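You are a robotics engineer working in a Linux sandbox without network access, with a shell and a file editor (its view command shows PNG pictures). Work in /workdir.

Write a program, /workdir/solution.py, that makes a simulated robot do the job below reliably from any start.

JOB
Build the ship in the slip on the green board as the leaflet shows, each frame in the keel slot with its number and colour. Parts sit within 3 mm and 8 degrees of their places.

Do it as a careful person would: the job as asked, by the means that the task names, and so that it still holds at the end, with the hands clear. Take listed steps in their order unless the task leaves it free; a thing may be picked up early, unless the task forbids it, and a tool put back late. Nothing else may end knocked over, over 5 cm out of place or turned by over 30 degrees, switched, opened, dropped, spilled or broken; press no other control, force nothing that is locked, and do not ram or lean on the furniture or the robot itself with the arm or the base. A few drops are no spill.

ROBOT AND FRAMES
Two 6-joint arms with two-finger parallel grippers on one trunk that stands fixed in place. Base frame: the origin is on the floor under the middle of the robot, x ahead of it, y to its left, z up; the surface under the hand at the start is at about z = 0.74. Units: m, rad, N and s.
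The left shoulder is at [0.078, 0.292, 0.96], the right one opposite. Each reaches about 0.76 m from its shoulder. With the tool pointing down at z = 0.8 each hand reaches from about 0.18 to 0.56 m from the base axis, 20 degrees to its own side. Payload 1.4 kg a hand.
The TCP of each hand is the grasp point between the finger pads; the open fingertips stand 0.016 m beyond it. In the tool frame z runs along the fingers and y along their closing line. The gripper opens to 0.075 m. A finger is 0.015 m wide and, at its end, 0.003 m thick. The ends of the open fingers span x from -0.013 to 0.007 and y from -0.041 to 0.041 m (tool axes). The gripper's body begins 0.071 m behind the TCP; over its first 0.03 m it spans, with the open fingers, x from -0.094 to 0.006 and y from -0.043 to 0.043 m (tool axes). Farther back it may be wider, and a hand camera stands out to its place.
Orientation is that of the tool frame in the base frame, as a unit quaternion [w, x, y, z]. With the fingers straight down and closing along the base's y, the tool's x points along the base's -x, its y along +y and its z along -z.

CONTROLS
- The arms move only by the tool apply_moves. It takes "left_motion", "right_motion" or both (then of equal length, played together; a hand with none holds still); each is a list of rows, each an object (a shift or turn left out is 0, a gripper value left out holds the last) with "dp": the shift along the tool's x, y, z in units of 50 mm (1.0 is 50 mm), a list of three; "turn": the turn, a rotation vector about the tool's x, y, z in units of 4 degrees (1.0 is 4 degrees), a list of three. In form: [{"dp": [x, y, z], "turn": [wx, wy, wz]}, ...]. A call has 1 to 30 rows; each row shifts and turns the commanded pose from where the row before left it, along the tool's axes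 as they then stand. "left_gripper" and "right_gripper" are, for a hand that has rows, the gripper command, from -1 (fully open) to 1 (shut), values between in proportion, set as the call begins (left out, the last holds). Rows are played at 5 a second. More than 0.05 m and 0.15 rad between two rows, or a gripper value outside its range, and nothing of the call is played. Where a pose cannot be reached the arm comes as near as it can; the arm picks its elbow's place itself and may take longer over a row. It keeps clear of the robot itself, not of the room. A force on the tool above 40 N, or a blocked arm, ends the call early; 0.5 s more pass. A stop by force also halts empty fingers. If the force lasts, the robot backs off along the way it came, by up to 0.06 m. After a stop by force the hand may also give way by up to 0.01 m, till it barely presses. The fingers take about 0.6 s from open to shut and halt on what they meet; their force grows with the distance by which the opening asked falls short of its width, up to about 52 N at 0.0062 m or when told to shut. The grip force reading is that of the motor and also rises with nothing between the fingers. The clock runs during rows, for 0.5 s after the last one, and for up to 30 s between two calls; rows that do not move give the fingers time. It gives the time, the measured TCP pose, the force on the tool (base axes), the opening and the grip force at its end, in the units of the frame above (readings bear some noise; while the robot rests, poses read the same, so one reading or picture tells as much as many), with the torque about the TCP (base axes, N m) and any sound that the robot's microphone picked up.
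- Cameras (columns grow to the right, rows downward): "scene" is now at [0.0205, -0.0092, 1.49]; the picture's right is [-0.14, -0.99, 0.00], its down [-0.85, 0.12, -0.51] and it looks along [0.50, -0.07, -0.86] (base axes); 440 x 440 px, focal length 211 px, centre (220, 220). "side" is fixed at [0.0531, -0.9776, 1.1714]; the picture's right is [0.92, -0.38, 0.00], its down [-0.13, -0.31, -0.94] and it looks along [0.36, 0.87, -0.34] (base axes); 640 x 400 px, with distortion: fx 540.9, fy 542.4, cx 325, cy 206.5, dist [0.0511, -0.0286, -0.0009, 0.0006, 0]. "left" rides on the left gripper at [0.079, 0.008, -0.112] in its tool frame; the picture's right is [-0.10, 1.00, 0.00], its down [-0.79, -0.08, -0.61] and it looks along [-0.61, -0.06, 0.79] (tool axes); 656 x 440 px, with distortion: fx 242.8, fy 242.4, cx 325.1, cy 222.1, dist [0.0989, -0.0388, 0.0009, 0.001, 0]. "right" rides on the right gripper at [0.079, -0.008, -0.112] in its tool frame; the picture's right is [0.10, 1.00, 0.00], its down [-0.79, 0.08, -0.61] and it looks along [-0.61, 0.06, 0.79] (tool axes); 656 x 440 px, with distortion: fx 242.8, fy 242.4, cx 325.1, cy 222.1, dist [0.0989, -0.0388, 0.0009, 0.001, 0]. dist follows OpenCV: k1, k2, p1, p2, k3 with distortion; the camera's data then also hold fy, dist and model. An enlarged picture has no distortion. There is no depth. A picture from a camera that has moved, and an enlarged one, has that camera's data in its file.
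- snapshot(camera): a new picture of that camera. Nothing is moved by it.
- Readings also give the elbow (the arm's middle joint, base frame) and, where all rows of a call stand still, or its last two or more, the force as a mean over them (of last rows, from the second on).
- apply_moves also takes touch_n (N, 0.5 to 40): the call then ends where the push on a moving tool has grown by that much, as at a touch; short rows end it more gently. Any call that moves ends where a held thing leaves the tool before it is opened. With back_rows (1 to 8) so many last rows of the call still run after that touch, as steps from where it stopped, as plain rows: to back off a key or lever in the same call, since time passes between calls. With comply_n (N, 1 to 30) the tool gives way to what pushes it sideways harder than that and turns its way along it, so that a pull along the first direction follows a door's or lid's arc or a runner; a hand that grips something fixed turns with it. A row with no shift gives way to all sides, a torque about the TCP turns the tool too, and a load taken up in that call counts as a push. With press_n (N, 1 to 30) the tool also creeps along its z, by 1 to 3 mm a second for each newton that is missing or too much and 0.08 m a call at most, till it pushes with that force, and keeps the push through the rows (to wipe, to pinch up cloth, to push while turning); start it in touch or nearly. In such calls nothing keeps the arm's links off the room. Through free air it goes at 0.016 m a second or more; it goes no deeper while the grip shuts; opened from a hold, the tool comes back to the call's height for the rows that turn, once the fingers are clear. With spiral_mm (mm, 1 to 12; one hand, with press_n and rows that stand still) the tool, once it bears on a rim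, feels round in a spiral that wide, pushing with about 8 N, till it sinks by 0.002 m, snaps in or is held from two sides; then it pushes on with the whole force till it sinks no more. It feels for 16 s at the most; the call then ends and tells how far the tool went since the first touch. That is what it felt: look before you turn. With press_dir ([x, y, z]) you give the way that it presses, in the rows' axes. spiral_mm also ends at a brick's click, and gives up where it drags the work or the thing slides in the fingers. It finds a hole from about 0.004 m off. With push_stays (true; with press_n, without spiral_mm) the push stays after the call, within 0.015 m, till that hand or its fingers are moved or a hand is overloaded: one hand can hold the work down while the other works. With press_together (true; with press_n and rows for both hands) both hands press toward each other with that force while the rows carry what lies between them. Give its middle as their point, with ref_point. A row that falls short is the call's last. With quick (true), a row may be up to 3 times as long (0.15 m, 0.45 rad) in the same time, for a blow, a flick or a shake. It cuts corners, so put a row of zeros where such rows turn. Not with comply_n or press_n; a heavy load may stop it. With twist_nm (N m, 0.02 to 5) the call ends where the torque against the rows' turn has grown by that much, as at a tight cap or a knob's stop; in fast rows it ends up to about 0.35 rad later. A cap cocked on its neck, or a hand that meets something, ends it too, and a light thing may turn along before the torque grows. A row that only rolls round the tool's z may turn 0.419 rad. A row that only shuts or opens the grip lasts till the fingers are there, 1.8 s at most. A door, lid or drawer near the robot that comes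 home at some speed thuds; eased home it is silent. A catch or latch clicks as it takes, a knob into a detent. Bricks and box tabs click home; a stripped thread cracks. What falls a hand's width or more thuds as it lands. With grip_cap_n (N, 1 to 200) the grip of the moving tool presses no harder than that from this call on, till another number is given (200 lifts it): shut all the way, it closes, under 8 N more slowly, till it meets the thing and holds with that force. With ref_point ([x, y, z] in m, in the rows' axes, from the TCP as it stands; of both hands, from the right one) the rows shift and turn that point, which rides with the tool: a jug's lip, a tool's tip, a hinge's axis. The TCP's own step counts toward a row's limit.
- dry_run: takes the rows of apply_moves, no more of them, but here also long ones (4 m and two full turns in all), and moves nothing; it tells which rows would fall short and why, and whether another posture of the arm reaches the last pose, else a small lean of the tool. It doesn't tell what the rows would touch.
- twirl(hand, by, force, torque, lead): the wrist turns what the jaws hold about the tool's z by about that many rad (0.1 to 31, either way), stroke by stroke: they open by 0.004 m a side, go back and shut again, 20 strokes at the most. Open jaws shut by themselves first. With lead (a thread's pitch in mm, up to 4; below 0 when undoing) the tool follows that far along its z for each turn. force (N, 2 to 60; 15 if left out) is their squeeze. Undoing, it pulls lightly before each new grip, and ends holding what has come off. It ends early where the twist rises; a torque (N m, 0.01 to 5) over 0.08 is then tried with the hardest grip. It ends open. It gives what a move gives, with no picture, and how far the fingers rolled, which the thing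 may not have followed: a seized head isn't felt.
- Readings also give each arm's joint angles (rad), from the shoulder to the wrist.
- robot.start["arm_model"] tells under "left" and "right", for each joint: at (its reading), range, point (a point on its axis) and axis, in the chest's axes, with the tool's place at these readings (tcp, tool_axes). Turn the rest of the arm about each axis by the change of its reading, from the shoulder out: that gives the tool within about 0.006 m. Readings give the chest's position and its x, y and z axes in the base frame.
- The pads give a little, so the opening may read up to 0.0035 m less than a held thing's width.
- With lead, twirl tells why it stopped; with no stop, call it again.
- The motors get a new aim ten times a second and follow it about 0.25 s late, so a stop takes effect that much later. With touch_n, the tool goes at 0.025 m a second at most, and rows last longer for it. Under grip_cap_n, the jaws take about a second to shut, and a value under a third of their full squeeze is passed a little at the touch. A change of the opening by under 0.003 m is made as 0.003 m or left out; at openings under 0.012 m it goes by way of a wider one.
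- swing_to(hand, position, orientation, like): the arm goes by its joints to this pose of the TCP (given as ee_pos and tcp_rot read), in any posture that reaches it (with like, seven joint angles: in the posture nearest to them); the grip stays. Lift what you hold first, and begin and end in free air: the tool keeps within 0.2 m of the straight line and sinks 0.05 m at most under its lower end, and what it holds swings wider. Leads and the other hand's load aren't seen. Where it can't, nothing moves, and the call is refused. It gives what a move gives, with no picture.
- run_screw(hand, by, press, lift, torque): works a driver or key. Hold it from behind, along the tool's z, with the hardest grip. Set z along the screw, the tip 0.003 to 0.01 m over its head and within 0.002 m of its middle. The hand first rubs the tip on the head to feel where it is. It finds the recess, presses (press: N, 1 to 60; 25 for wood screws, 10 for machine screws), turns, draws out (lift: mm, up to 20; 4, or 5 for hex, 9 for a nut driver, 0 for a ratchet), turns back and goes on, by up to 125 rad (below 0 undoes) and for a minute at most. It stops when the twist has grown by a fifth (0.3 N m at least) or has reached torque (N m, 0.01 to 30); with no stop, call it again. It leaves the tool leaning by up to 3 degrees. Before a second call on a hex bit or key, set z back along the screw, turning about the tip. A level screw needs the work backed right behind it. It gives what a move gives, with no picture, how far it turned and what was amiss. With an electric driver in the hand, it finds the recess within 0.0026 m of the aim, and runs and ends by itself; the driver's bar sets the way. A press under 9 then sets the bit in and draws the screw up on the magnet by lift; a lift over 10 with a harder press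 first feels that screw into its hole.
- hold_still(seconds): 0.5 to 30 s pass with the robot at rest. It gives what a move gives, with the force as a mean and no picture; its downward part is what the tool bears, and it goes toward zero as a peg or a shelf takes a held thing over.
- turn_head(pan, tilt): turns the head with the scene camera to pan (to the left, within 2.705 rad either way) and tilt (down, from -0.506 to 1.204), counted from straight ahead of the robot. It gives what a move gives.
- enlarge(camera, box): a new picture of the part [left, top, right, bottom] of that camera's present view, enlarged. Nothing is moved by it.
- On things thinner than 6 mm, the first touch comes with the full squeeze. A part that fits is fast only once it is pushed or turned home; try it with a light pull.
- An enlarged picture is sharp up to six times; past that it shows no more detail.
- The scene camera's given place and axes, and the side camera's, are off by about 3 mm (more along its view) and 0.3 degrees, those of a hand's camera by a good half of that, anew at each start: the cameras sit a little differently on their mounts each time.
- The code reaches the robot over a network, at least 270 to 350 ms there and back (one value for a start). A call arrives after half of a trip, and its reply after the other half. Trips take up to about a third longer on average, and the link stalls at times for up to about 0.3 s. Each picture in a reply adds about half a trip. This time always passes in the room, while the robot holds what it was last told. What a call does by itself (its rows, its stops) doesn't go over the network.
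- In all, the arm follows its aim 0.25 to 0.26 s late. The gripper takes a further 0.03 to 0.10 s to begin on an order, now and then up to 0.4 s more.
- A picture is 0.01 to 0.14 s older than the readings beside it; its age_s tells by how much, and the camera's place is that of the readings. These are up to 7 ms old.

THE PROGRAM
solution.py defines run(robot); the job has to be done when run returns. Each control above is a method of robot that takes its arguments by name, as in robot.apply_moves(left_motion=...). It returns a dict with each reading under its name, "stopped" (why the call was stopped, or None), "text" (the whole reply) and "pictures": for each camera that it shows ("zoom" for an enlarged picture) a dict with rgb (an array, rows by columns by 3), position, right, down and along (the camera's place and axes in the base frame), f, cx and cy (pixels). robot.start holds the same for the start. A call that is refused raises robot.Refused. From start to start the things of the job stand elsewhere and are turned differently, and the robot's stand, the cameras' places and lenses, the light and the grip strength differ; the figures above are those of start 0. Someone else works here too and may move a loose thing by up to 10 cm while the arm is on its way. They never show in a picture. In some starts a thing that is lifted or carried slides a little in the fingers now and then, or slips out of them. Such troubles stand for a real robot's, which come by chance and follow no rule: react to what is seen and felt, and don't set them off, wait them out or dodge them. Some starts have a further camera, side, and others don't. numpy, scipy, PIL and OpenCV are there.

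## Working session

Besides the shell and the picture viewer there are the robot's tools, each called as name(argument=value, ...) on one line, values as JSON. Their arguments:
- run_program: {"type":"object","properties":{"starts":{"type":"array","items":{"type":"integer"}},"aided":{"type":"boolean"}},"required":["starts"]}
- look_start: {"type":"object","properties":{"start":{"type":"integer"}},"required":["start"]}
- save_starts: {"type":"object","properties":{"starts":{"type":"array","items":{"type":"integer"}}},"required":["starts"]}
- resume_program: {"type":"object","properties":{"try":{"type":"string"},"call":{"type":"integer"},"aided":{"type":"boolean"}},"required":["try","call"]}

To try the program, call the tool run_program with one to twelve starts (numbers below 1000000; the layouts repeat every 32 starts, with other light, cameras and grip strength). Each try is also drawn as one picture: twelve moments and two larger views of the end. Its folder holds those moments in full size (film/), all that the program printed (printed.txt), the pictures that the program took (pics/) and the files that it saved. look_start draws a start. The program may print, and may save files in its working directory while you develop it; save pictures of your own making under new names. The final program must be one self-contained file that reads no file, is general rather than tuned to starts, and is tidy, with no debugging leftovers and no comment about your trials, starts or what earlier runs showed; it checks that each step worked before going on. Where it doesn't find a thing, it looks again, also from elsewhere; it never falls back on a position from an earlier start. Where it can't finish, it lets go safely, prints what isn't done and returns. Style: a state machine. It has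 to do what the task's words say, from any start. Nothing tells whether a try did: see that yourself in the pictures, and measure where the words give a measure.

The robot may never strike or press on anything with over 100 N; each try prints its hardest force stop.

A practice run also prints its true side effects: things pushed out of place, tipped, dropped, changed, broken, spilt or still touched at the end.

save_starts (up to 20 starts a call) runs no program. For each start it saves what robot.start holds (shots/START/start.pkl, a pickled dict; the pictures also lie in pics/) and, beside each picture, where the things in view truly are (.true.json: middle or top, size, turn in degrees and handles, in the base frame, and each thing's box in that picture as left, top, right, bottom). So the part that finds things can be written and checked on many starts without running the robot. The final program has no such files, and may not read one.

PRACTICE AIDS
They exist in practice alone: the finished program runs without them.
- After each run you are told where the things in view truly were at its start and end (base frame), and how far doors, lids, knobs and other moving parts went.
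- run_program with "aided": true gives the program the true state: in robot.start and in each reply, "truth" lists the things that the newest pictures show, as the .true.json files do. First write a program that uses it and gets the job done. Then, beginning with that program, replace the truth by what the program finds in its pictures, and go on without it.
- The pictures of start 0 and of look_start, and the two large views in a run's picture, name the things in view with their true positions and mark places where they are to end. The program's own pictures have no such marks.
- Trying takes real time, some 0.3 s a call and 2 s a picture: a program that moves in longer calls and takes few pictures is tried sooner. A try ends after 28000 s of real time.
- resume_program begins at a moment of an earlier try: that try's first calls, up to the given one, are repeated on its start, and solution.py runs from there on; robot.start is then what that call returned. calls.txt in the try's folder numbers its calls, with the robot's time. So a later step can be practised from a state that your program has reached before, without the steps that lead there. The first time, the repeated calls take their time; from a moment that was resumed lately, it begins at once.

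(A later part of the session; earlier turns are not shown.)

run_program(starts=[4,0,6], aided=true)

```text
start 4: the program ran to its end; ended at 176 s after 92 calls; force stops 0; side effects: none; picture: runs/029_start4/film.png
truly, at the start (base frame, m): plywood keel middle [0.33, -0.146, 0.783], turned -90.0 degrees; number one frame middle [0.37, 0.219, 0.773], turned -90.0 degrees; number two frame middle [0.51, 0.173, 0.773], turned -90.0 degrees; number three frame middle [0.37, 0.127, 0.773], turned -90.0 degrees; number four frame middle [0.51, 0.265, 0.773], turned -90.0 degrees; number five frame middle [0.37, 0.265, 0.773], turned -90.0 degrees; number six frame middle [0.51, 0.127, 0.773], turned -90.0 degrees; number seven frame middle [0.37, 0.173, 0.773], turned -90.0 degrees; number eight frame middle [0.51, 0.219, 0.773], turned -90.0 degrees; number nine frame middle [0.51, 0.081, 0.773], turned -90.0 degrees; aft deck middle [0.605, -0.456, 0.754], turned 63.0 degrees; fore deck middle [0.39, -0.584, 0.754], turned -83.0 degrees; white deckhouse middle [0.377, -0.218, 0.759], turned -125.0 degrees; cargo grating middle [0.296, -0.262, 0.755], turned -102.0 degrees; brass capstan middle [0.331, -0.382, 0.756], turned 162.0 degrees; water cask middle [0.575, -0.209, 0.755], turned 88.0 degrees
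truly, at the end (base frame, m): plywood keel middle [0.33, -0.146, 0.783], turned -90.0 degrees; number one frame middle [0.387, -0.013, 0.773], turned -73.0 degrees; number two frame middle [0.472, -0.072, 0.801], turned -90.0 degrees; number three frame middle [0.553, 0.005, 0.773], turned -102.0 degrees; number four frame middle [0.51, 0.265, 0.773], turned -90.0 degrees; number five frame middle [0.37, 0.265, 0.773], turned -90.0 degrees; number six frame middle [0.51, 0.127, 0.773], turned -90.0 degrees; number seven frame middle [0.37, 0.173, 0.773], turned -90.0 degrees; number eight frame middle [0.51, 0.219, 0.773], turned -90.0 degrees; number nine frame middle [0.51, 0.081, 0.773], turned -90.0 degrees; aft deck middle [0.605, -0.456, 0.754], turned 63.0 degrees; fore deck middle [0.39, -0.584, 0.754], turned -83.0 degrees; white deckhouse middle [0.377, -0.218, 0.759], turned -125.0 degrees; cargo grating middle [0.296, -0.262, 0.755], turned -102.0 degrees; brass capstan middle [0.331, -0.382, 0.756], turned 162.0 degrees; water cask middle [0.575, -0.209, 0.755], turned 88.0 degrees

start 0: the program ran to its end; ended at 176 s after 92 calls; force stops 0; side effects: none; picture: runs/029_start0/film.png
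truly, at the start (base frame, m): plywood keel middle [0.33, -0.096, 0.783], turned -90.0 degrees; number one frame middle [0.37, 0.269, 0.773], turned -90.0 degrees; number two frame middle [0.51, 0.223, 0.773], turned -90.0 degrees; number three frame middle [0.37, 0.177, 0.773], turned -90.0 degrees; number four frame middle [0.51, 0.315, 0.773], turned -90.0 degrees; number five frame middle [0.37, 0.315, 0.773], turned -90.0 degrees; number six frame middle [0.51, 0.177, 0.773], turned -90.0 degrees; number seven frame middle [0.37, 0.223, 0.773], turned -90.0 degrees; number eight frame middle [0.51, 0.269, 0.773], turned -90.0 degrees; number nine frame middle [0.51, 0.131, 0.773], turned -90.0 degrees; aft deck middle [0.57, -0.399, 0.755], turned 16.0 degrees; fore deck middle [0.43, -0.398, 0.755], turned -90.0 degrees; white deckhouse middle [0.275, -0.192, 0.759], turned -112.0 degrees; cargo grating middle [0.391, -0.271, 0.755], turned 133.0 degrees; brass capstan middle [0.452, -0.504, 0.756], turned -150.0 degrees; water cask middle [0.4, 0.13, 0.755], turned 150.0 degrees
truly, at the end (base frame, m): plywood keel middle [0.33, -0.096, 0.783], turned -90.0 degrees; number one frame middle [0.37, 0.269, 0.773], turned -90.0 degrees; number two frame middle [0.51, 0.223, 0.773], turned -90.0 degrees; number three frame middle [0.37, 0.177, 0.773], turned -90.0 degrees; number four frame middle [0.388, 0.035, 0.773], turned -73.0 degrees; number five frame middle [0.473, -0.021, 0.801], turned -90.0 degrees; number six frame middle [0.559, 0.088, 0.747], turned -20.0 degrees; number seven frame middle [0.37, 0.223, 0.773], turned -90.0 degrees; number eight frame middle [0.51, 0.269, 0.773], turned -90.0 degrees; number nine frame middle [0.51, 0.131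, 0.773], turned -90.0 degrees; aft deck middle [0.57, -0.399, 0.755], turned 16.0 degrees; fore deck middle [0.43, -0.398, 0.755], turned -90.0 degrees; white deckhouse middle [0.275, -0.192, 0.759], turned -112.0 degrees; cargo grating middle [0.391, -0.271, 0.755], turned 133.0 degrees; brass capstan middle [0.452, -0.504, 0.756], turned -150.0 degrees; water cask middle [0.4, 0.13, 0.755], turned 150.0 degrees

start 6: the program ran to its end; ended at 181 s after 93 calls; force stops 0; side effects: none; picture: runs/029_start6/film.png
truly, at the start (base frame, m): plywood keel middle [0.33, -0.046, 0.783], turned -90.0 degrees; number one frame middle [0.37, 0.319, 0.773], turned -90.0 degrees; number two frame middle [0.51, 0.273, 0.773], turned -90.0 degrees; number three frame middle [0.37, 0.227, 0.773], turned -90.0 degrees; number four frame middle [0.51, 0.365, 0.773], turned -90.0 degrees; number five frame middle [0.37, 0.365, 0.773], turned -90.0 degrees; number six frame middle [0.51, 0.227, 0.773], turned -90.0 degrees; number seven frame middle [0.37, 0.273, 0.773], turned -90.0 degrees; number eight frame middle [0.51, 0.319, 0.773], turned -90.0 degrees; number nine frame middle [0.51, 0.181, 0.773], turned -90.0 degrees; aft deck middle [0.591, -0.364, 0.755], turned -35.0 degrees; fore deck middle [0.43, -0.348, 0.755], turned -90.0 degrees; white deckhouse middle [0.271, -0.181, 0.759], turned -96.0 degrees; cargo grating middle [0.267, -0.325, 0.755], turned 175.0 degrees; brass capstan middle [0.372, -0.206, 0.756], turned 124.0 degrees; water cask middle [0.56, -0.093, 0.755], turned -118.0 degrees
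truly, at the end (base frame, m): plywood keel middle [0.33, -0.046, 0.783], turned -90.0 degrees; number one frame middle [0.37, 0.319, 0.773], turned -90.0 degrees; number two frame middle [0.51, 0.273, 0.773], turned -90.0 degrees; number three frame middle [0.37, 0.227, 0.773], turned -90.0 degrees; number four frame middle [0.51, 0.365, 0.773], turned -90.0 degrees; number five frame middle [0.37, 0.365, 0.773], turned -90.0 degrees; number six frame middle [0.51, 0.227, 0.773], turned -90.0 degrees; number seven frame middle [0.386, 0.087, 0.773], turned -73.0 degrees; number eight frame middle [0.47, 0.024, 0.801], turned -90.0 degrees; number nine frame middle [0.545, 0.075, 0.747], turned -110.0 degrees; aft deck middle [0.591, -0.364, 0.755], turned -35.0 degrees; fore deck middle [0.43, -0.348, 0.755], turned -90.0 degrees; white deckhouse middle [0.271, -0.181, 0.759], turned -96.0 degrees; cargo grating middle [0.267, -0.325, 0.755], turned 175.0 degrees; brass capstan middle [0.372, -0.206, 0.756], turned 124.0 degrees; water cask middle [0.56, -0.093, 0.755], turned -118.0 degrees
```

```bash
cd /workdir && wc -l src/*.py && cat mk.sh build.sh && cat t35.py
```

```text
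   113 src/10_base.py
   148 src/20_shape.py
   257 src/30_kit.py
   331 src/40_vision.py
   238 src/50_arm.py
    95 src/55_room.py
   111 src/60_find.py
   119 src/65_bench.py
   151 src/70_plan.py
   386 src/80_build.py
  1949 total
#!/bin/bash
# mk.sh LIMIT [SKIP] [START]: dev build with instrumentation
cd /workdir
ST=$(python3 - <<'P'
import re
s=open('src/80_build.py').read(); a=s.index('# --- states'); b=s.index('# ---',a+10)
print(re.findall(r'def (\w+)\(self\)',s[a:b]))
P
)
sed "s/__LIMIT__/${1:-19}/; s/__SKIP__/${2:-0}/; s/__START__/${3:-0}/; s/__STATES__/$ST/" dbg.py > v/dbg_.py
./build.sh v/dbg_.py
#!/bin/bash
# usage: build.sh [extra file]
cd /workdir; cat $(ls src/*.py | sort) $1 > solution.py; python3 -m py_compile solution.py && wc -l solution.py
from t26 import *
def faces():
    out=[]
    for k in (0,8):
        for name,f,centre,gain,cam,rgb,po in pickle.load(open(f'runs/028_start{k}/faces.pkl','rb')):
            v=View.__new__(View); v.camera=Node(cam); v.f=f; v.centre=centre; v.gain=gain; v.rgb=rgb.astype(np.float32); v.height,v.width=rgb.shape[:2]
            out.append((name,v,po))
    return out
def rect(name,v,po,s=6.2,T=None,shape=None):
    T=po[name] if T is None else T; side=np.sign((inv(T)@v.camera.pose)[1,3])
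    xs,zs=np.meshgrid(np.arange(-50,50,1/s),np.arange(60,-4,-1/s)); pts=np.stack([xs,np.full_like(xs,2.52*side),zs],-1)*MM
    im=v.sample(v.project(pts@T[:3,:3].T+T[:3,3])); im=(255*np.clip(im/v.gain/200,0,1)**.8).astype(np.uint8)[:,:,::-1].copy()
    loop=(shape or P[name].shape).loops; face=[l for l in loop if len(l[0])>10][0][0]/MM
    for a,b in zip(face,np.roll(face,-1,0)):
        for t in np.linspace(0,1,2+int(norm(a-b)*.7)):
            p=a+t*(b-a); cv2.circle(im,(int(round((p[0]+50)*s)),int(round((60-p[2])*s))),1,(255,0,255),-1)
    cv2.putText(im,name,(2,12),0,.5,(0,255,255)); return im
if __name__=='__main__':
    F=faces(); print(len(F)); ims=[rect(*[f for f in F if f[0]==f'frame {n}'][int(sys.argv[1])],s=5) for n in range(1,10)]
    cv2.imwrite('v/o.png',np.vstack([np.hstack(ims[i:i+3]) for i in (0,3,6)]))
```

```bash
cd /workdir && cat src/10_base.py src/20_shape.py src/30_kit.py
```

```text
import copy
import itertools
from collections import namedtuple

import cv2
import numpy as np
from numpy.linalg import inv, norm
from scipy.spatial.transform import Rotation

MM = 0.001
DEG = np.pi / 180
HANDS = ("left", "right")
RNG = np.random.default_rng(0)


class Trouble(Exception):
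    """A step that did not work out and may be tried again."""


# ----------------------------------------------------------------------------- geometry
# Poses are 4 x 4 matrices. Most of these helpers also take stacks of their arguments.

def skew(v):
    return np.cross(np.eye(3), np.asarray(v, float)[..., None, :])


def rot(vector):
    k, angle = skew(vector), norm(vector, axis=-1)[..., None, None]
    return np.eye(3) + np.sinc(angle / np.pi) * k + 0.5 * np.sinc(angle / (2 * np.pi)) ** 2 * k @ k


def rot_vector(matrix):
    return Rotation.from_matrix(matrix).as_rotvec()


def pose(place=(0, 0, 0), turn=np.eye(3)):
    out = np.zeros(np.broadcast_shapes(np.shape(place)[:-1], turn.shape[:-2]) + (4, 4))
    out[..., :3, :3], out[..., :3, 3], out[..., 3, 3] = turn, place, 1
    return out


def flat_pose(x, y, z, yaw=0.0):
    return pose((x, y, z), rot((0, 0, yaw)))


def apply(T, points):
    shift = T[:3, 3] if T.ndim == 2 else T[..., None, :3, 3]
    return np.asarray(points) @ np.swapaxes(T[..., :3, :3], -1, -2) + shift


def shifted(T, shift):
    return pose(shift) @ T


def raised(T, height):
    return shifted(T, np.multiply.outer(height, (0, 0, 1)))


def turned_about(point, vector):
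    return pose(point, rot(vector)) @ pose(-np.asarray(point))


def moving_ends(ends, shifts):
    """The motion that shifts two points by about so much each."""
    span = ends[..., 1, :] - ends[..., 0, :]
    turn = np.cross(span, shifts[1] - shifts[0]) / (np.sum(span ** 2, -1, keepdims=True) + 1e-9)
    return shifted(turned_about(ends[..., 0, :], turn), shifts[0])


def twist_pose(twist):
    return pose(twist[..., :3], rot(twist[..., 3:]))


def pose_twist(T):
    return np.concatenate([T[..., :3, 3], rot_vector(T[..., :3, :3])], -1)


def pose_gap(A, B):
    """Distance and angle between two poses."""
    twist = pose_twist(inv(A) @ B)
    return norm(twist[..., :3], axis=-1), norm(twist[..., 3:], axis=-1)


def blend(A, B, shares):
    return A @ twist_pose(np.multiply.outer(shares, pose_twist(inv(A) @ B)))


def square_up(matrix):
    u, _, vt = np.linalg.svd(matrix)
    return u @ vt


def unit(v):
    return v / (norm(v, axis=-1, keepdims=True) + 1e-12)


def yaw_of(T):
    return np.arctan2(T[1, 0], T[0, 0])


def tilt_of(T):
    return np.arccos(np.clip(T[2, 2], -1, 1))


def tool_turn(yaw, lean):
    """Tool axes for fingers that point down, lean forward by `lean`, and are then turned by `yaw`."""
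    return rot((0, 0, yaw)) @ rot((0, -lean, 0)) @ np.diag([-1.0, 1.0, -1.0])


def thinned(points, spacing):
    return points[np.unique(np.rint(points / spacing), axis=0, return_index=True)[1]]



# ----------------------------------------------------------------------------- shapes

class Shape:
    """A coloured polygon model, given in mm, with the edges that a picture can show."""

    def __init__(self):
        self.loops, self.normals, self.colours = [], [], []
        self.edge_rows = []
        self.lines = np.zeros((0, 2, 3))

    def face(self, loops, normal, colour):
        self.loops.append([np.asarray(loop, float) * MM for loop in loops])
        self.normals.append(unit(np.asarray(normal, float)))
        self.colours.append(colour)

    def edge(self, a, b, normal_a, normal_b, painted=False):
        """A blunt edge between faces of one colour shows only where it is the outline."""
        blunt = not painted and np.dot(unit(normal_a), unit(normal_b)) > 0.85
        self.edge_rows.append(np.r_[a * MM, b * MM, normal_a, normal_b, blunt])

    def prism(self, outline, axis, low, high, colour, holes=()):
        """An outline with holes, in the other two axes, drawn out along `axis`."""
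        across = [k for k in range(3) if k != axis]
        along = np.eye(3)[axis]
        rings = []
        for index, ring in enumerate([outline, *holes]):
            ring = np.asarray(ring, float)
            nxt = np.roll(ring, -1, 0)
            if (np.sum(ring[:, 0] * nxt[:, 1] - ring[:, 1] * nxt[:, 0]) > 0) != (index == 0):
                ring = ring[::-1]
            step = unit(np.roll(ring, -1, 0) - ring)
            points, normals = np.zeros((2, len(ring), 3))
            points[:, across] = ring
            normals[:, across] = np.c_[step[:, 1], -step[:, 0]]
            rings.append(points)
            for k, normal in enumerate(normals):
                a, b = points[k], points[(k + 1) % len(ring)]
                quad = [a + low * along, b + low * along, b + high * along, a + high * along]
                self.face([quad], normal, colour)
                self.edge(quad[0], quad[1], normal, -along)
                self.edge(quad[3], quad[2], normal, along)
                self.edge(quad[0], quad[3], normal, normals[k - 1])
        self.face([ring + low * along for ring in rings], -along, colour)
        self.face([ring + high * along for ring in rings], along, colour)
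        return self

    def box(self, xs, ys, zs, colour):
        return self.prism(list(zip(np.take(xs, [0, 1, 1, 0]), np.take(ys, [0, 0, 1, 1]))), 2, *zs, colour)

    def loft(self, rings, colour):
        """A body through a row of convex rings that have equally many corners."""
        rings = np.asarray(rings, float)
        centres = rings.mean(1)
        ahead = np.roll(rings, -1, 1)
        normals = unit(np.cross(ahead[1:] - rings[:-1], rings[1:] - ahead[:-1]))
        normals *= np.sign(np.sum(normals * (rings[:-1] - centres[:-1, None]), 2, keepdims=True))
        caps = unit(centres[[0, -1]] - centres[[1, -2]]) * (0, 0, 1)
        for ring, cap in zip(rings[[0, -1]], caps):
            self.face([ring], cap, colour)
        for j, k in np.ndindex(normals.shape[:2]):
            self.face([[rings[j, k], ahead[j, k], ahead[j + 1, k], rings[j + 1, k]]], normals[j, k], colour)
            self.edge(rings[j, k], rings[j + 1, k], normals[j, k], normals[j, k - 1])
            self.edge(rings[j, k], ahead[j, k], normals[j, k], normals[j - 1, k] if j else caps[0])
        return self

    def lathe(self, profile, colours, centre=(0, 0), sides=24):
        """An upright round body; the (radius, height) profile runs outward, up, and inward."""
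        profile = np.asarray(profile, float)
        if not isinstance(colours, list):
            colours = [colours] * (len(profile) - 1)
        angles = np.arange(sides + 1) * 2 * np.pi / sides
        middles = angles[:-1] + np.pi / sides
        rings = [np.c_[centre[0] + r * np.cos(angles), centre[1] + r * np.sin(angles), np.full(sides + 1, z)]
                 for r, z in profile]
        normals = [np.c_[dz * np.cos(middles), dz * np.sin(middles), np.full(sides, -dr)]
                   for dr, dz in unit(np.diff(profile, axis=0))]
        for j, colour in enumerate(colours):
            low, high, normal = rings[j], rings[j + 1], normals[j]
            level = profile[j, 1] == profile[j + 1, 1]
            if level:
                self.face([rings[i][:-1] for i in (j, j + 1) if profile[i, 0] > 0], normal[0], colour)
            for k in range(sides):
                if not level:
                    self.face([[low[k], low[k + 1], high[k + 1], high[k]]], normal[k], colour)
                    self.edge(low[k], high[k], normal[k], normal[k - 1])
                if profile[j, 0] > 0:
                    self.edge(low[k], low[k + 1], normal[k], normals[j - 1][k], colour != colours[j - 1])
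        return self

    def done(self):
        self.points = np.vstack([loop for face in self.loops for loop in face])
        sizes = [[len(loop) for loop in face] for face in self.loops]
        self.first = np.cumsum([0] + [sum(size) for size in sizes])
        self.cuts = [np.cumsum(size)[:-1] for size in sizes]
        self.normals = np.array(self.normals)
        self.colours = np.array(self.colours, float)
        self.edges = np.array(self.edge_rows)
        self.low, self.high = self.points.min(0), self.points.max(0)
        self.corners = np.array(list(itertools.product(*zip(self.low, self.high))))
        self.middle = (self.low + self.high) / 2
        return self

    def surface(self, spacing):
        """Points spread evenly over the faces, and the face of each."""
        points, faces = [], []
        for index, (loops, normal) in enumerate(zip(self.loops, self.normals)):
            along = unit(loops[0][1] - loops[0][0])
            axes = np.array([along, np.cross(normal, along)])
            flat = [((loop - loops[0][0]) @ axes.T / spacing).astype(np.float32) for loop in loops]
            ranges = [np.arange(low + RNG.random(), high) for low, high in zip(flat[0].min(0), flat[0].max(0))]
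            for spot in itertools.product(*ranges):
                if sum(cv2.pointPolygonTest(ring, spot, False) > 0 for ring in flat) % 2:
                    points.append(loops[0][0] + spacing * np.array(spot) @ axes)
                    faces.append(index)
        return np.array(points), np.array(faces)

    def skin(self, spacing):
        """Points on the edges and faces, for telling whether the shape would touch something."""
        beads = [np.linspace(edge[:3], edge[3:6], 2 + int(norm(edge[3:6] - edge[:3]) / spacing)) for edge in self.edges]
        return thinned(np.vstack(beads + [self.surface(1.5 * spacing)[0]]), 0.7 * spacing)


class Node:
    """A pose in the base frame, or one that rides on a parent node."""

    def __init__(self, local, parent=None):
        self.local, self.parent = local, parent

    @property
    def pose(self):
        return self.local if self.parent is None else self.parent.pose @ self.local

    def hang_on(self, parent):
        self.put(self.pose, parent)

    def put(self, T, parent):
        self.local, self.parent = T if parent is None else inv(parent.pose) @ T, parent

    def rides_on(self, node):
        return self is node or (self.parent is not None and self.parent.rides_on(node))


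class Body(Node):
    def __init__(self, shape, local, parent=None):
        super().__init__(local, parent)
        self.shape = shape

# ----------------------------------------------------------------------------- the kit
# Sizes are in mm. Every part has the axes that it has in the finished ship: x across it,
# y towards the stern, z up. The board's origin lies on its top, under the middle of the slip.

GREEN, BENCH, RUBBER, STEEL = (68, 122, 92), (200, 165, 112), (58, 58, 60), (75, 75, 75)
PLY, BLOCK, BEECH = (214, 186, 140), (190, 160, 115), (196, 146, 98)
PLANK, WALNUT, SPAR = (168, 130, 86), (122, 88, 68), (165, 115, 72)
ROOF, WHITE, HOOP = (135, 100, 78), (215, 215, 210), (45, 40, 35)
BRASS, DULL_BRASS, UNKNOWN = (215, 175, 55), (135, 120, 25), (0, 0, 0)
BANDS = {1: (185, 50, 50), 2: (235, 125, 45), 3: (240, 205, 65), 4: (70, 160, 75), 5: (55, 150, 160),
         6: (55, 85, 175), 7: (125, 68, 160), 8: (232, 140, 185), 9: (55, 55, 58)}
FRAME_WIDTH = {1: 58, 2: 71, 3: 80, 4: 86, 5: 90, 6: 83, 7: 75, 8: 64, 9: 46}
BOARD_X, BOARD_Y, BOARD_THICK = (-205, 125), (-430, 430), 5
RACKS = [(-100, 262 + 46 * k) for k in range(4)] + [(40, 216 + 46 * k) for k in range(5)]
KEEL_STAND, KEEL_BLOCKS = (-140, 5), [(-140, -77.5), (-140, 87.5)]
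MAST_STANDS = [(15, -192), (85, -192)]
GROOVE_FLOOR, KEEL_TOP, DECK_LEVEL, DECK_TOP = 14, 61.3, 61.8, 4


def rectangle(half_x, half_y, y=0):
    return [(-half_x, y - half_y), (half_x, y - half_y), (half_x, y + half_y), (-half_x, y + half_y)]


def mirrored(half):
    return half + [(-a, b) for a, b in half[::-1]]


def slot_y(number):
    return 150 - 30 * number


def board_shape():
    shape = Shape().box(BOARD_X, BOARD_Y, (-BOARD_THICK, 0), GREEN)
    dot = 860 / 1024                                    # the grid is printed on a raster this fine
    ys = (np.floor((np.arange(-400, 401, 20) + 430) / dot) + 0.5) * dot - 430
    shape.lines = MM * np.array([[(x, -400, 0), (x, 400, 0)] for x in range(-190, 111, 20)] +
                                [[(-190, y, 0), (110, y, 0)] for y in ys])
    return shape.done()


def bench_shape():
    """The bench's top, with a patch of no known colour where the leaflet stands."""
    shape = Shape().box((-235, 500), (-1000, 1000), (-40, -BOARD_THICK), BENCH)
    return shape.box((140, 500), (-280, 280), (-BOARD_THICK, 0.5 - BOARD_THICK), UNKNOWN).done()


def slip_shape():
    shape = Shape().prism(rectangle(41.4, 149.5), 2, 0, 5, RUBBER).prism(rectangle(40, 148), 2, 5, 13.1, BEECH)
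    return shape.prism(rectangle(11.5, 138.9), 2, 13.1, 27.7, BEECH, [rectangle(2.65, 130.4)]).done()


def stands_shape():
    shape = Shape()
    for sides in (np.array([2.9, 7.9]), np.array([-7.9, -2.9])):
        for x, y in RACKS:
            shape.box((x - 22, x + 22), y + sides, (0, 10), BLOCK)
        for x, y in KEEL_BLOCKS:
            shape.box(x + sides, (y - 17.5, y + 17.5), (0, 10), BLOCK)
    for centre in MAST_STANDS:
        shape.prism(np.add(rectangle(9.5, 9.5), centre), 2, 0, 10, PLY, [np.add(rectangle(4.5, 4.5), centre)])
    return shape.done()


def keel_shape():
    top = KEEL_TOP
    cuts = [(slot_y(n), [(4, top), (2.8, top - 2), (2.8, 37.8)]) for n in BANDS]
    cuts += [(y, [(4.8, top), (4.8, 68.2), (3.7, 70.2)]) for y in (135, 15, -15, -135)]
    outline = [(-130, 2), (-128.5, 0), (128.5, 0), (130, 2), (130, 13), (134, 36.5), (154, 45.5), (160, top)]
    for y, half in sorted(cuts, reverse=True):
        outline += [(y + a, z) for a, z in mirrored(half)]
    outline += [(-160, top), (-160, 68), (-191, 76), (-191, 71.5), (-165, 64), (-156, 42), (-145, 24), (-130, 15)]
    shape = Shape().prism(outline, 0, -2.5, 2.5, PLY)
    for n, colour in BANDS.items():
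        shape.box((-2.6, 2.6), (slot_y(n) - 5, slot_y(n) + 5), (26.7, 37.7), colour)
    return shape.done()


def frame_shape(number):
    w = FRAME_WIDTH[number] / 2
    half = [(2.75, 22.3), (2.75, 2), (3.9, 0), (0.3 * w, 0.2), (0.6 * w, 3), (0.77 * w, 8), (0.9 * w, 17),
            (0.975 * w, 30), (w, 46), (w, 56), (w - 2.7, 56), (w - 3.4, 54), (w - 3.4, 46)]
    shape = Shape().prism(mirrored(half), 1, -2.52, 2.52, PLY)
    return shape.box((-13, 13), (-2.62, 2.62), (40.1, 46.2), BANDS[number]).done()


def deck_shape(side, holes, hatch_y, hatch_half, socket_y, rings):
    shape = Shape().prism(mirrored(side), 2, 0, DECK_TOP, PLANK, [rectangle(2.76, 5.3, y) for y in holes])
    shape.prism(rectangle(18.45, hatch_half + 3.05, hatch_y), 2, DECK_TOP, 12.9, WALNUT,
                [rectangle(15.4, hatch_half, hatch_y)])
    for centre, inner, outer, top in [((0, socket_y), 4.25, 7.46, 19.9)] + rings:
        shape.lathe([(outer, DECK_TOP), (outer, top), (inner, top), (inner, DECK_TOP)], WALNUT, centre)
    return shape.done()


def fore_deck_shape():
    side = [(39, 74), (35.4, 45), (31.5, 15), (26, -15), (17, -45), (5.7, -76.5)]
    return deck_shape(side, (60, -60), 29, 15.4, -7, [((0, -37), 8.95, 10.9, 8.9)])


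def aft_deck_shape():
    side = [(16.7, 78.5), (23.8, 41), (29.6, 11), (34, -19), (37.1, -49), (39, -78)]
    return deck_shape(side, (56, -64), 7, 23.4, -39, [((x, -53), 6.9, 8.85, 8.9) for x in (-25, 25)])


def block(levels):
    """Rings for a lofted block, from rows of its half width, half length and height."""
    return [[(x, y, z) for x, y in rectangle(half_x, half_y)] for half_x, half_y, z in levels]


def house_shape():
    shape = Shape().loft(block([(14.1, 22, 0), (15.1, 23, 1), (15.1, 23, 26)]), WHITE)
    return shape.loft(block([(16.1, 24, 26), (17.1, 25, 27), (17.1, 25, 28), (16.1, 24, 29)]), ROOF).done()


def grating_shape():
    shape = Shape().loft(block([(14.1, 14.1, 0), (15.1, 15.1, 1), (15.1, 15.1, 20.9)]), WALNUT)
    for centre in itertools.product((-9, -3, 3, 9), repeat=2):
        shape.prism(np.add(rectangle(1.85, 1.85), centre), 2, 20.9, 21, HOOP)
    return shape.done()


def cask_shape():
    lower = [(0, 0), (5.68, 0), (6.22, 1), (6.7, 5.05), (6.8, 6.25)]
    profile = lower + [(7.23, 10)] + [(r, 20 - z) for r, z in lower[::-1]]
    return Shape().lathe(profile, [SPAR] * 3 + [HOOP, SPAR, SPAR, HOOP, SPAR, SPAR, BEECH]).done()


def capstan_shape():
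    profile = [(0, 0), (7.4, 0), (8.33, 1), (8.33, 5.7), (6.74, 9), (6.16, 14.9), (8.57, 17), (8.57, 19.85), (0, 22)]
    return Shape().lathe(profile, [DULL_BRASS] * 7 + [BRASS]).done()


def mast_shape():
    profile = [(0, 0), (2.94, 0), (3.87, 1.5), (4, 95.4), (9.08, 98.8), (9.08, 100.8), (2.69, 100.8), (2.11, 137.8),
               (2.77, 139.2), (1.96, 141), (0, 141)]
    return Shape().lathe(profile, [SPAR] * 3 + [WALNUT] * 3 + [SPAR] * 4).done()


def finger_shape(side):
    """A finger in the tool's axes, with the hand shut; it lies on the `side` (1 or -1) of the closing line."""
    sections = [(15.8, -4.5, 6, 0, 1.4), (13.5, -7, 6.5, 0, 2.05), (-2, -17, 6.5, 0, 4.8), (-11.5, -25, 6.5, 0, 6.45),
                (-20, -33, 6.5, 1, 10), (-40, -62, 6.5, 2.3, 18.4), (-48, -90, 6.5, 2.8, 22), (-62, -90, 6.5, 3, 26)]
    rings = [[(x, side * y, z) for x, y in ((x0, y0), (x1, y0), (x1, y1), (x0, y1))] for z, x0, x1, y0, y1 in sections]
    return Shape().loft(rings, STEEL).done()


def palm_shape():
    """The gripper behind its fingers, with the camera on its rod, in the tool's axes."""
    shape = Shape().box((-94, 6), (-48, 48), (-86, -62), STEEL).box((-96, -72), (-14, 14), (-108, -86), STEEL)
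    shape.lathe([(0, -195), (30, -195), (30, -86), (0, -86)], STEEL, (-44, 0), 10)
    return shape.box((-15, 68), (-10, 10), (-126, -118), STEEL).box((66, 100), (-21, 21), (-138, -104), STEEL).done()


def shelf_shape():
    """The beam that carries the robot's arms, in the base frame."""
    return Shape().box((-140, 164), (-437, 437), (818, 860), RUBBER).done()


# How each kind of part is handled, in mm and degrees.
#   spots    points in the part where the pads may close on it
#   widths   the part's width between the pads, for each direction of the tool in which it may be taken
#   lean     the tool's best lean
#   turns    how many turns about its z leave the part looking the same
#   ends     the y of the two ends that have to find their way in, or 0 for a short part
#   gates    heights of the leading and the trailing end over the seat, from clear of it to home
#   play     shifts and turns by which it can move in its seat
#   falls    turns about x and y that lay it on a side
#   stands   where on the board it is kept, if it has a stand
Kind = namedtuple("Kind", "spots widths lean turns ends gates play falls stands", defaults=[(), ()])
ALL_ROUND, HOME = range(0, 360, 15), (-2, -2)
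KEEL = Kind([(0, y, 49) for y in (0, -15, 15, -45, 45)], {90: 5, 270: 5}, 5, 1, (-128, 128),
            [(19, 32), (6, 19), (3, 5), HOME], (0.2, 0.4, 0.2, 0.05, 1, 0.05),
            [(0, 90), (0, -90)], [KEEL_STAND])
FRAME = Kind([(x, 0, 40) for x in (-14, -17, -20, -23, 14, 17, 20, 23)], {0: 5, 180: 5}, 25, 1, (0, 0),
             [(50, 50), (34, 34), (17, 17), HOME], (0.3, 0.3, 0.3, 1, 1, 3), [(90, 0), (-90, 0)], RACKS)
DECK_GATES, DECK_PLAY = [(12.5, 21), (3.5, 12.5), (1.5, 3), HOME], (0.3, 0.4, 0.3, 0.1, 1, 0.2)
AFT_DECK = Kind([(0, -39, 16.5)], dict.fromkeys(ALL_ROUND, 15), 10, 1, (-64, 56), DECK_GATES, DECK_PLAY)
FORE_DECK = Kind([(0, -7, 16.5)], dict.fromkeys(ALL_ROUND, 15), 10, 1, (-60, 60), DECK_GATES, DECK_PLAY)
BOX_GATES, BOX_PLAY = [(12.5, 12.5), (3.5, 3.5), HOME], (0.3, 0.3, 0.3, 0.3, 0.3, 1)
HOUSE = Kind([(0, 0, 23)], {0: 50, 90: 34, 180: 50, 270: 34}, 10, 2, (0, 0), BOX_GATES, BOX_PLAY,
             [(86, 0), (0, 86)])
GRATING = Kind([(0, 0, 20)], dict.fromkeys((0, 90, 180, 270), 30), 5, 4, (0, 0), BOX_GATES, BOX_PLAY, [(90, 0)])
PEG_GATES, PEG_PLAY = [(8.5, 8.5), (0, 0), HOME], (0.4, 0.4, 0.3, 1, 1, 0)
CASK = Kind([(0, 0, 16.5)], dict.fromkeys(ALL_ROUND, 14), 10, 24, (0, 0), PEG_GATES, PEG_PLAY, [(90, 0)])
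CAPSTAN = Kind([(0, 0, 17)], dict.fromkeys(ALL_ROUND, 17), 10, 24, (0, 0), PEG_GATES, PEG_PLAY, [(90, 0)])
MAST = Kind([(0, 0, 116)], dict.fromkeys(ALL_ROUND, 5), 10, 24, (0, 0),
            [(19.5, 19.5), (10.5, 10.5), HOME], (0.3, 0.3, 0.3, 1, 1, 0), [(87.2, 0)], MAST_STANDS)
LEANS = np.arange(-42, 61, 7)
PAD = np.array([-1, 0, 9]) * MM                          # the middle of the pads, in the tool's axes


class Part(Body):
    """A part of the kit. It is to end at `seat` on its `host`, in the leaflet's step `step`."""

    def __init__(self, name, step, kind, shape, host, seat):
        super().__init__(shape, pose())
        self.name, self.step, self.kind, self.host = name, step, kind, host
        self.seat = pose(np.array(seat) * MM)
        self.seated, self.failures = False, 0
        self.merit = 0                      # how well the pictures bear out where it is thought to be
        self.unsearched = []                # spots on the board where a hand's camera is still to look for it
        self.skin = shape.skin(0.006)
        self.surface, self.faces = shape.surface(norm(shape.high - shape.low) / 28)
        self.round, self.long = kind.turns > 4, any(kind.ends)
        self.size = norm((shape.high - shape.low)[:2])
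        tipped = rot(np.array([(0, 0, 0)] + [(*fall, 0) for fall in kind.falls]) * DEG)
        places = -(tipped @ shape.middle) * (1, 1, 0) - (shape.points @ tipped[:, 2].T).min(0)[:, None] * (0, 0, 1)
        self.rests = pose(places, tipped)
        spots = np.array(kind.spots, float) * MM
        self.spots = spots[np.abs(spots[:, 0]) < shape.high[0] - 0.004 * (spots[:, 0] != 0)]
        self.widths = np.array(list(kind.widths.values())) * MM
        turns = np.array([[tool_turn(yaw * DEG, lean * DEG) for lean in LEANS] for yaw in kind.widths])
        self.grips = pose(self.spots[:, None, None], turns) @ pose(-PAD)

    @property
    def found(self):
        return bool(self.merit > 0)

    def leeway(self, shift, turn, pivot, axes=np.eye(3)):
        """Like the plain leeway, but without the spin of a round part, which no picture shows."""
        return leeway(shift, turn, pivot, axes) * np.r_[1, 1, 1, 1, 1, not self.round][:, None]

    def play(self):
        play = np.array(self.kind.play)
        return leeway(play[:3] * MM, play[3:] * DEG)

    def ends(self, grips):
        """The leading and the trailing end for each grip: the end on the camera's side leads."""
        ends = np.outer(self.kind.ends, (0, MM, 0))
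        return np.where(grips[..., 1:2, :1] < 0, ends, ends[::-1])

    def twins(self, T):
        """The poses in which the part looks just as it does at T."""
        return T @ pose(turn=rot(np.outer(np.arange(self.kind.turns) * 2 * np.pi / self.kind.turns, (0, 0, 1))))

    def nearest_twin(self, T):
        """The twin of T that is turned most nearly as the part now is."""
        step = 1e-6 if self.round else 2 * np.pi / self.kind.turns
        return T @ flat_pose(0, 0, 0, step * np.round(yaw_of(inv(T) @ self.pose) / step))


def kit(slip):
    """All parts, in the leaflet's order."""
    keel = Part("keel", 2, KEEL, keel_shape(), slip, (0, 0, GROOVE_FLOOR))
    frames = [Part(f"frame {n}", 3 + (n > 5), FRAME, frame_shape(n), keel, (0, slot_y(n), 15.7)) for n in BANDS]
    aft = Part("aft deck", 5, AFT_DECK, aft_deck_shape(), keel, (0, 79, DECK_LEVEL))
    fore = Part("fore deck", 5, FORE_DECK, fore_deck_shape(), keel, (0, -75, DECK_LEVEL))
    return [keel, *frames, aft, fore,
            Part("deckhouse", 6, HOUSE, house_shape(), aft, (0, 7, DECK_TOP)),
            Part("grating", 6, GRATING, grating_shape(), fore, (0, 29, DECK_TOP)),
            Part("far cask", 7, CASK, cask_shape(), aft, (25, -53, DECK_TOP)),
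            Part("near cask", 7, CASK, cask_shape(), aft, (-25, -53, DECK_TOP)),
            Part("capstan", 7, CAPSTAN, capstan_shape(), fore, (0, -37, DECK_TOP)),
            Part("aft mast", 8, MAST, mast_shape(), aft, (0, -39, DECK_TOP)),
            Part("fore mast", 8, MAST, mast_shape(), fore, (0, -7, DECK_TOP))]
```

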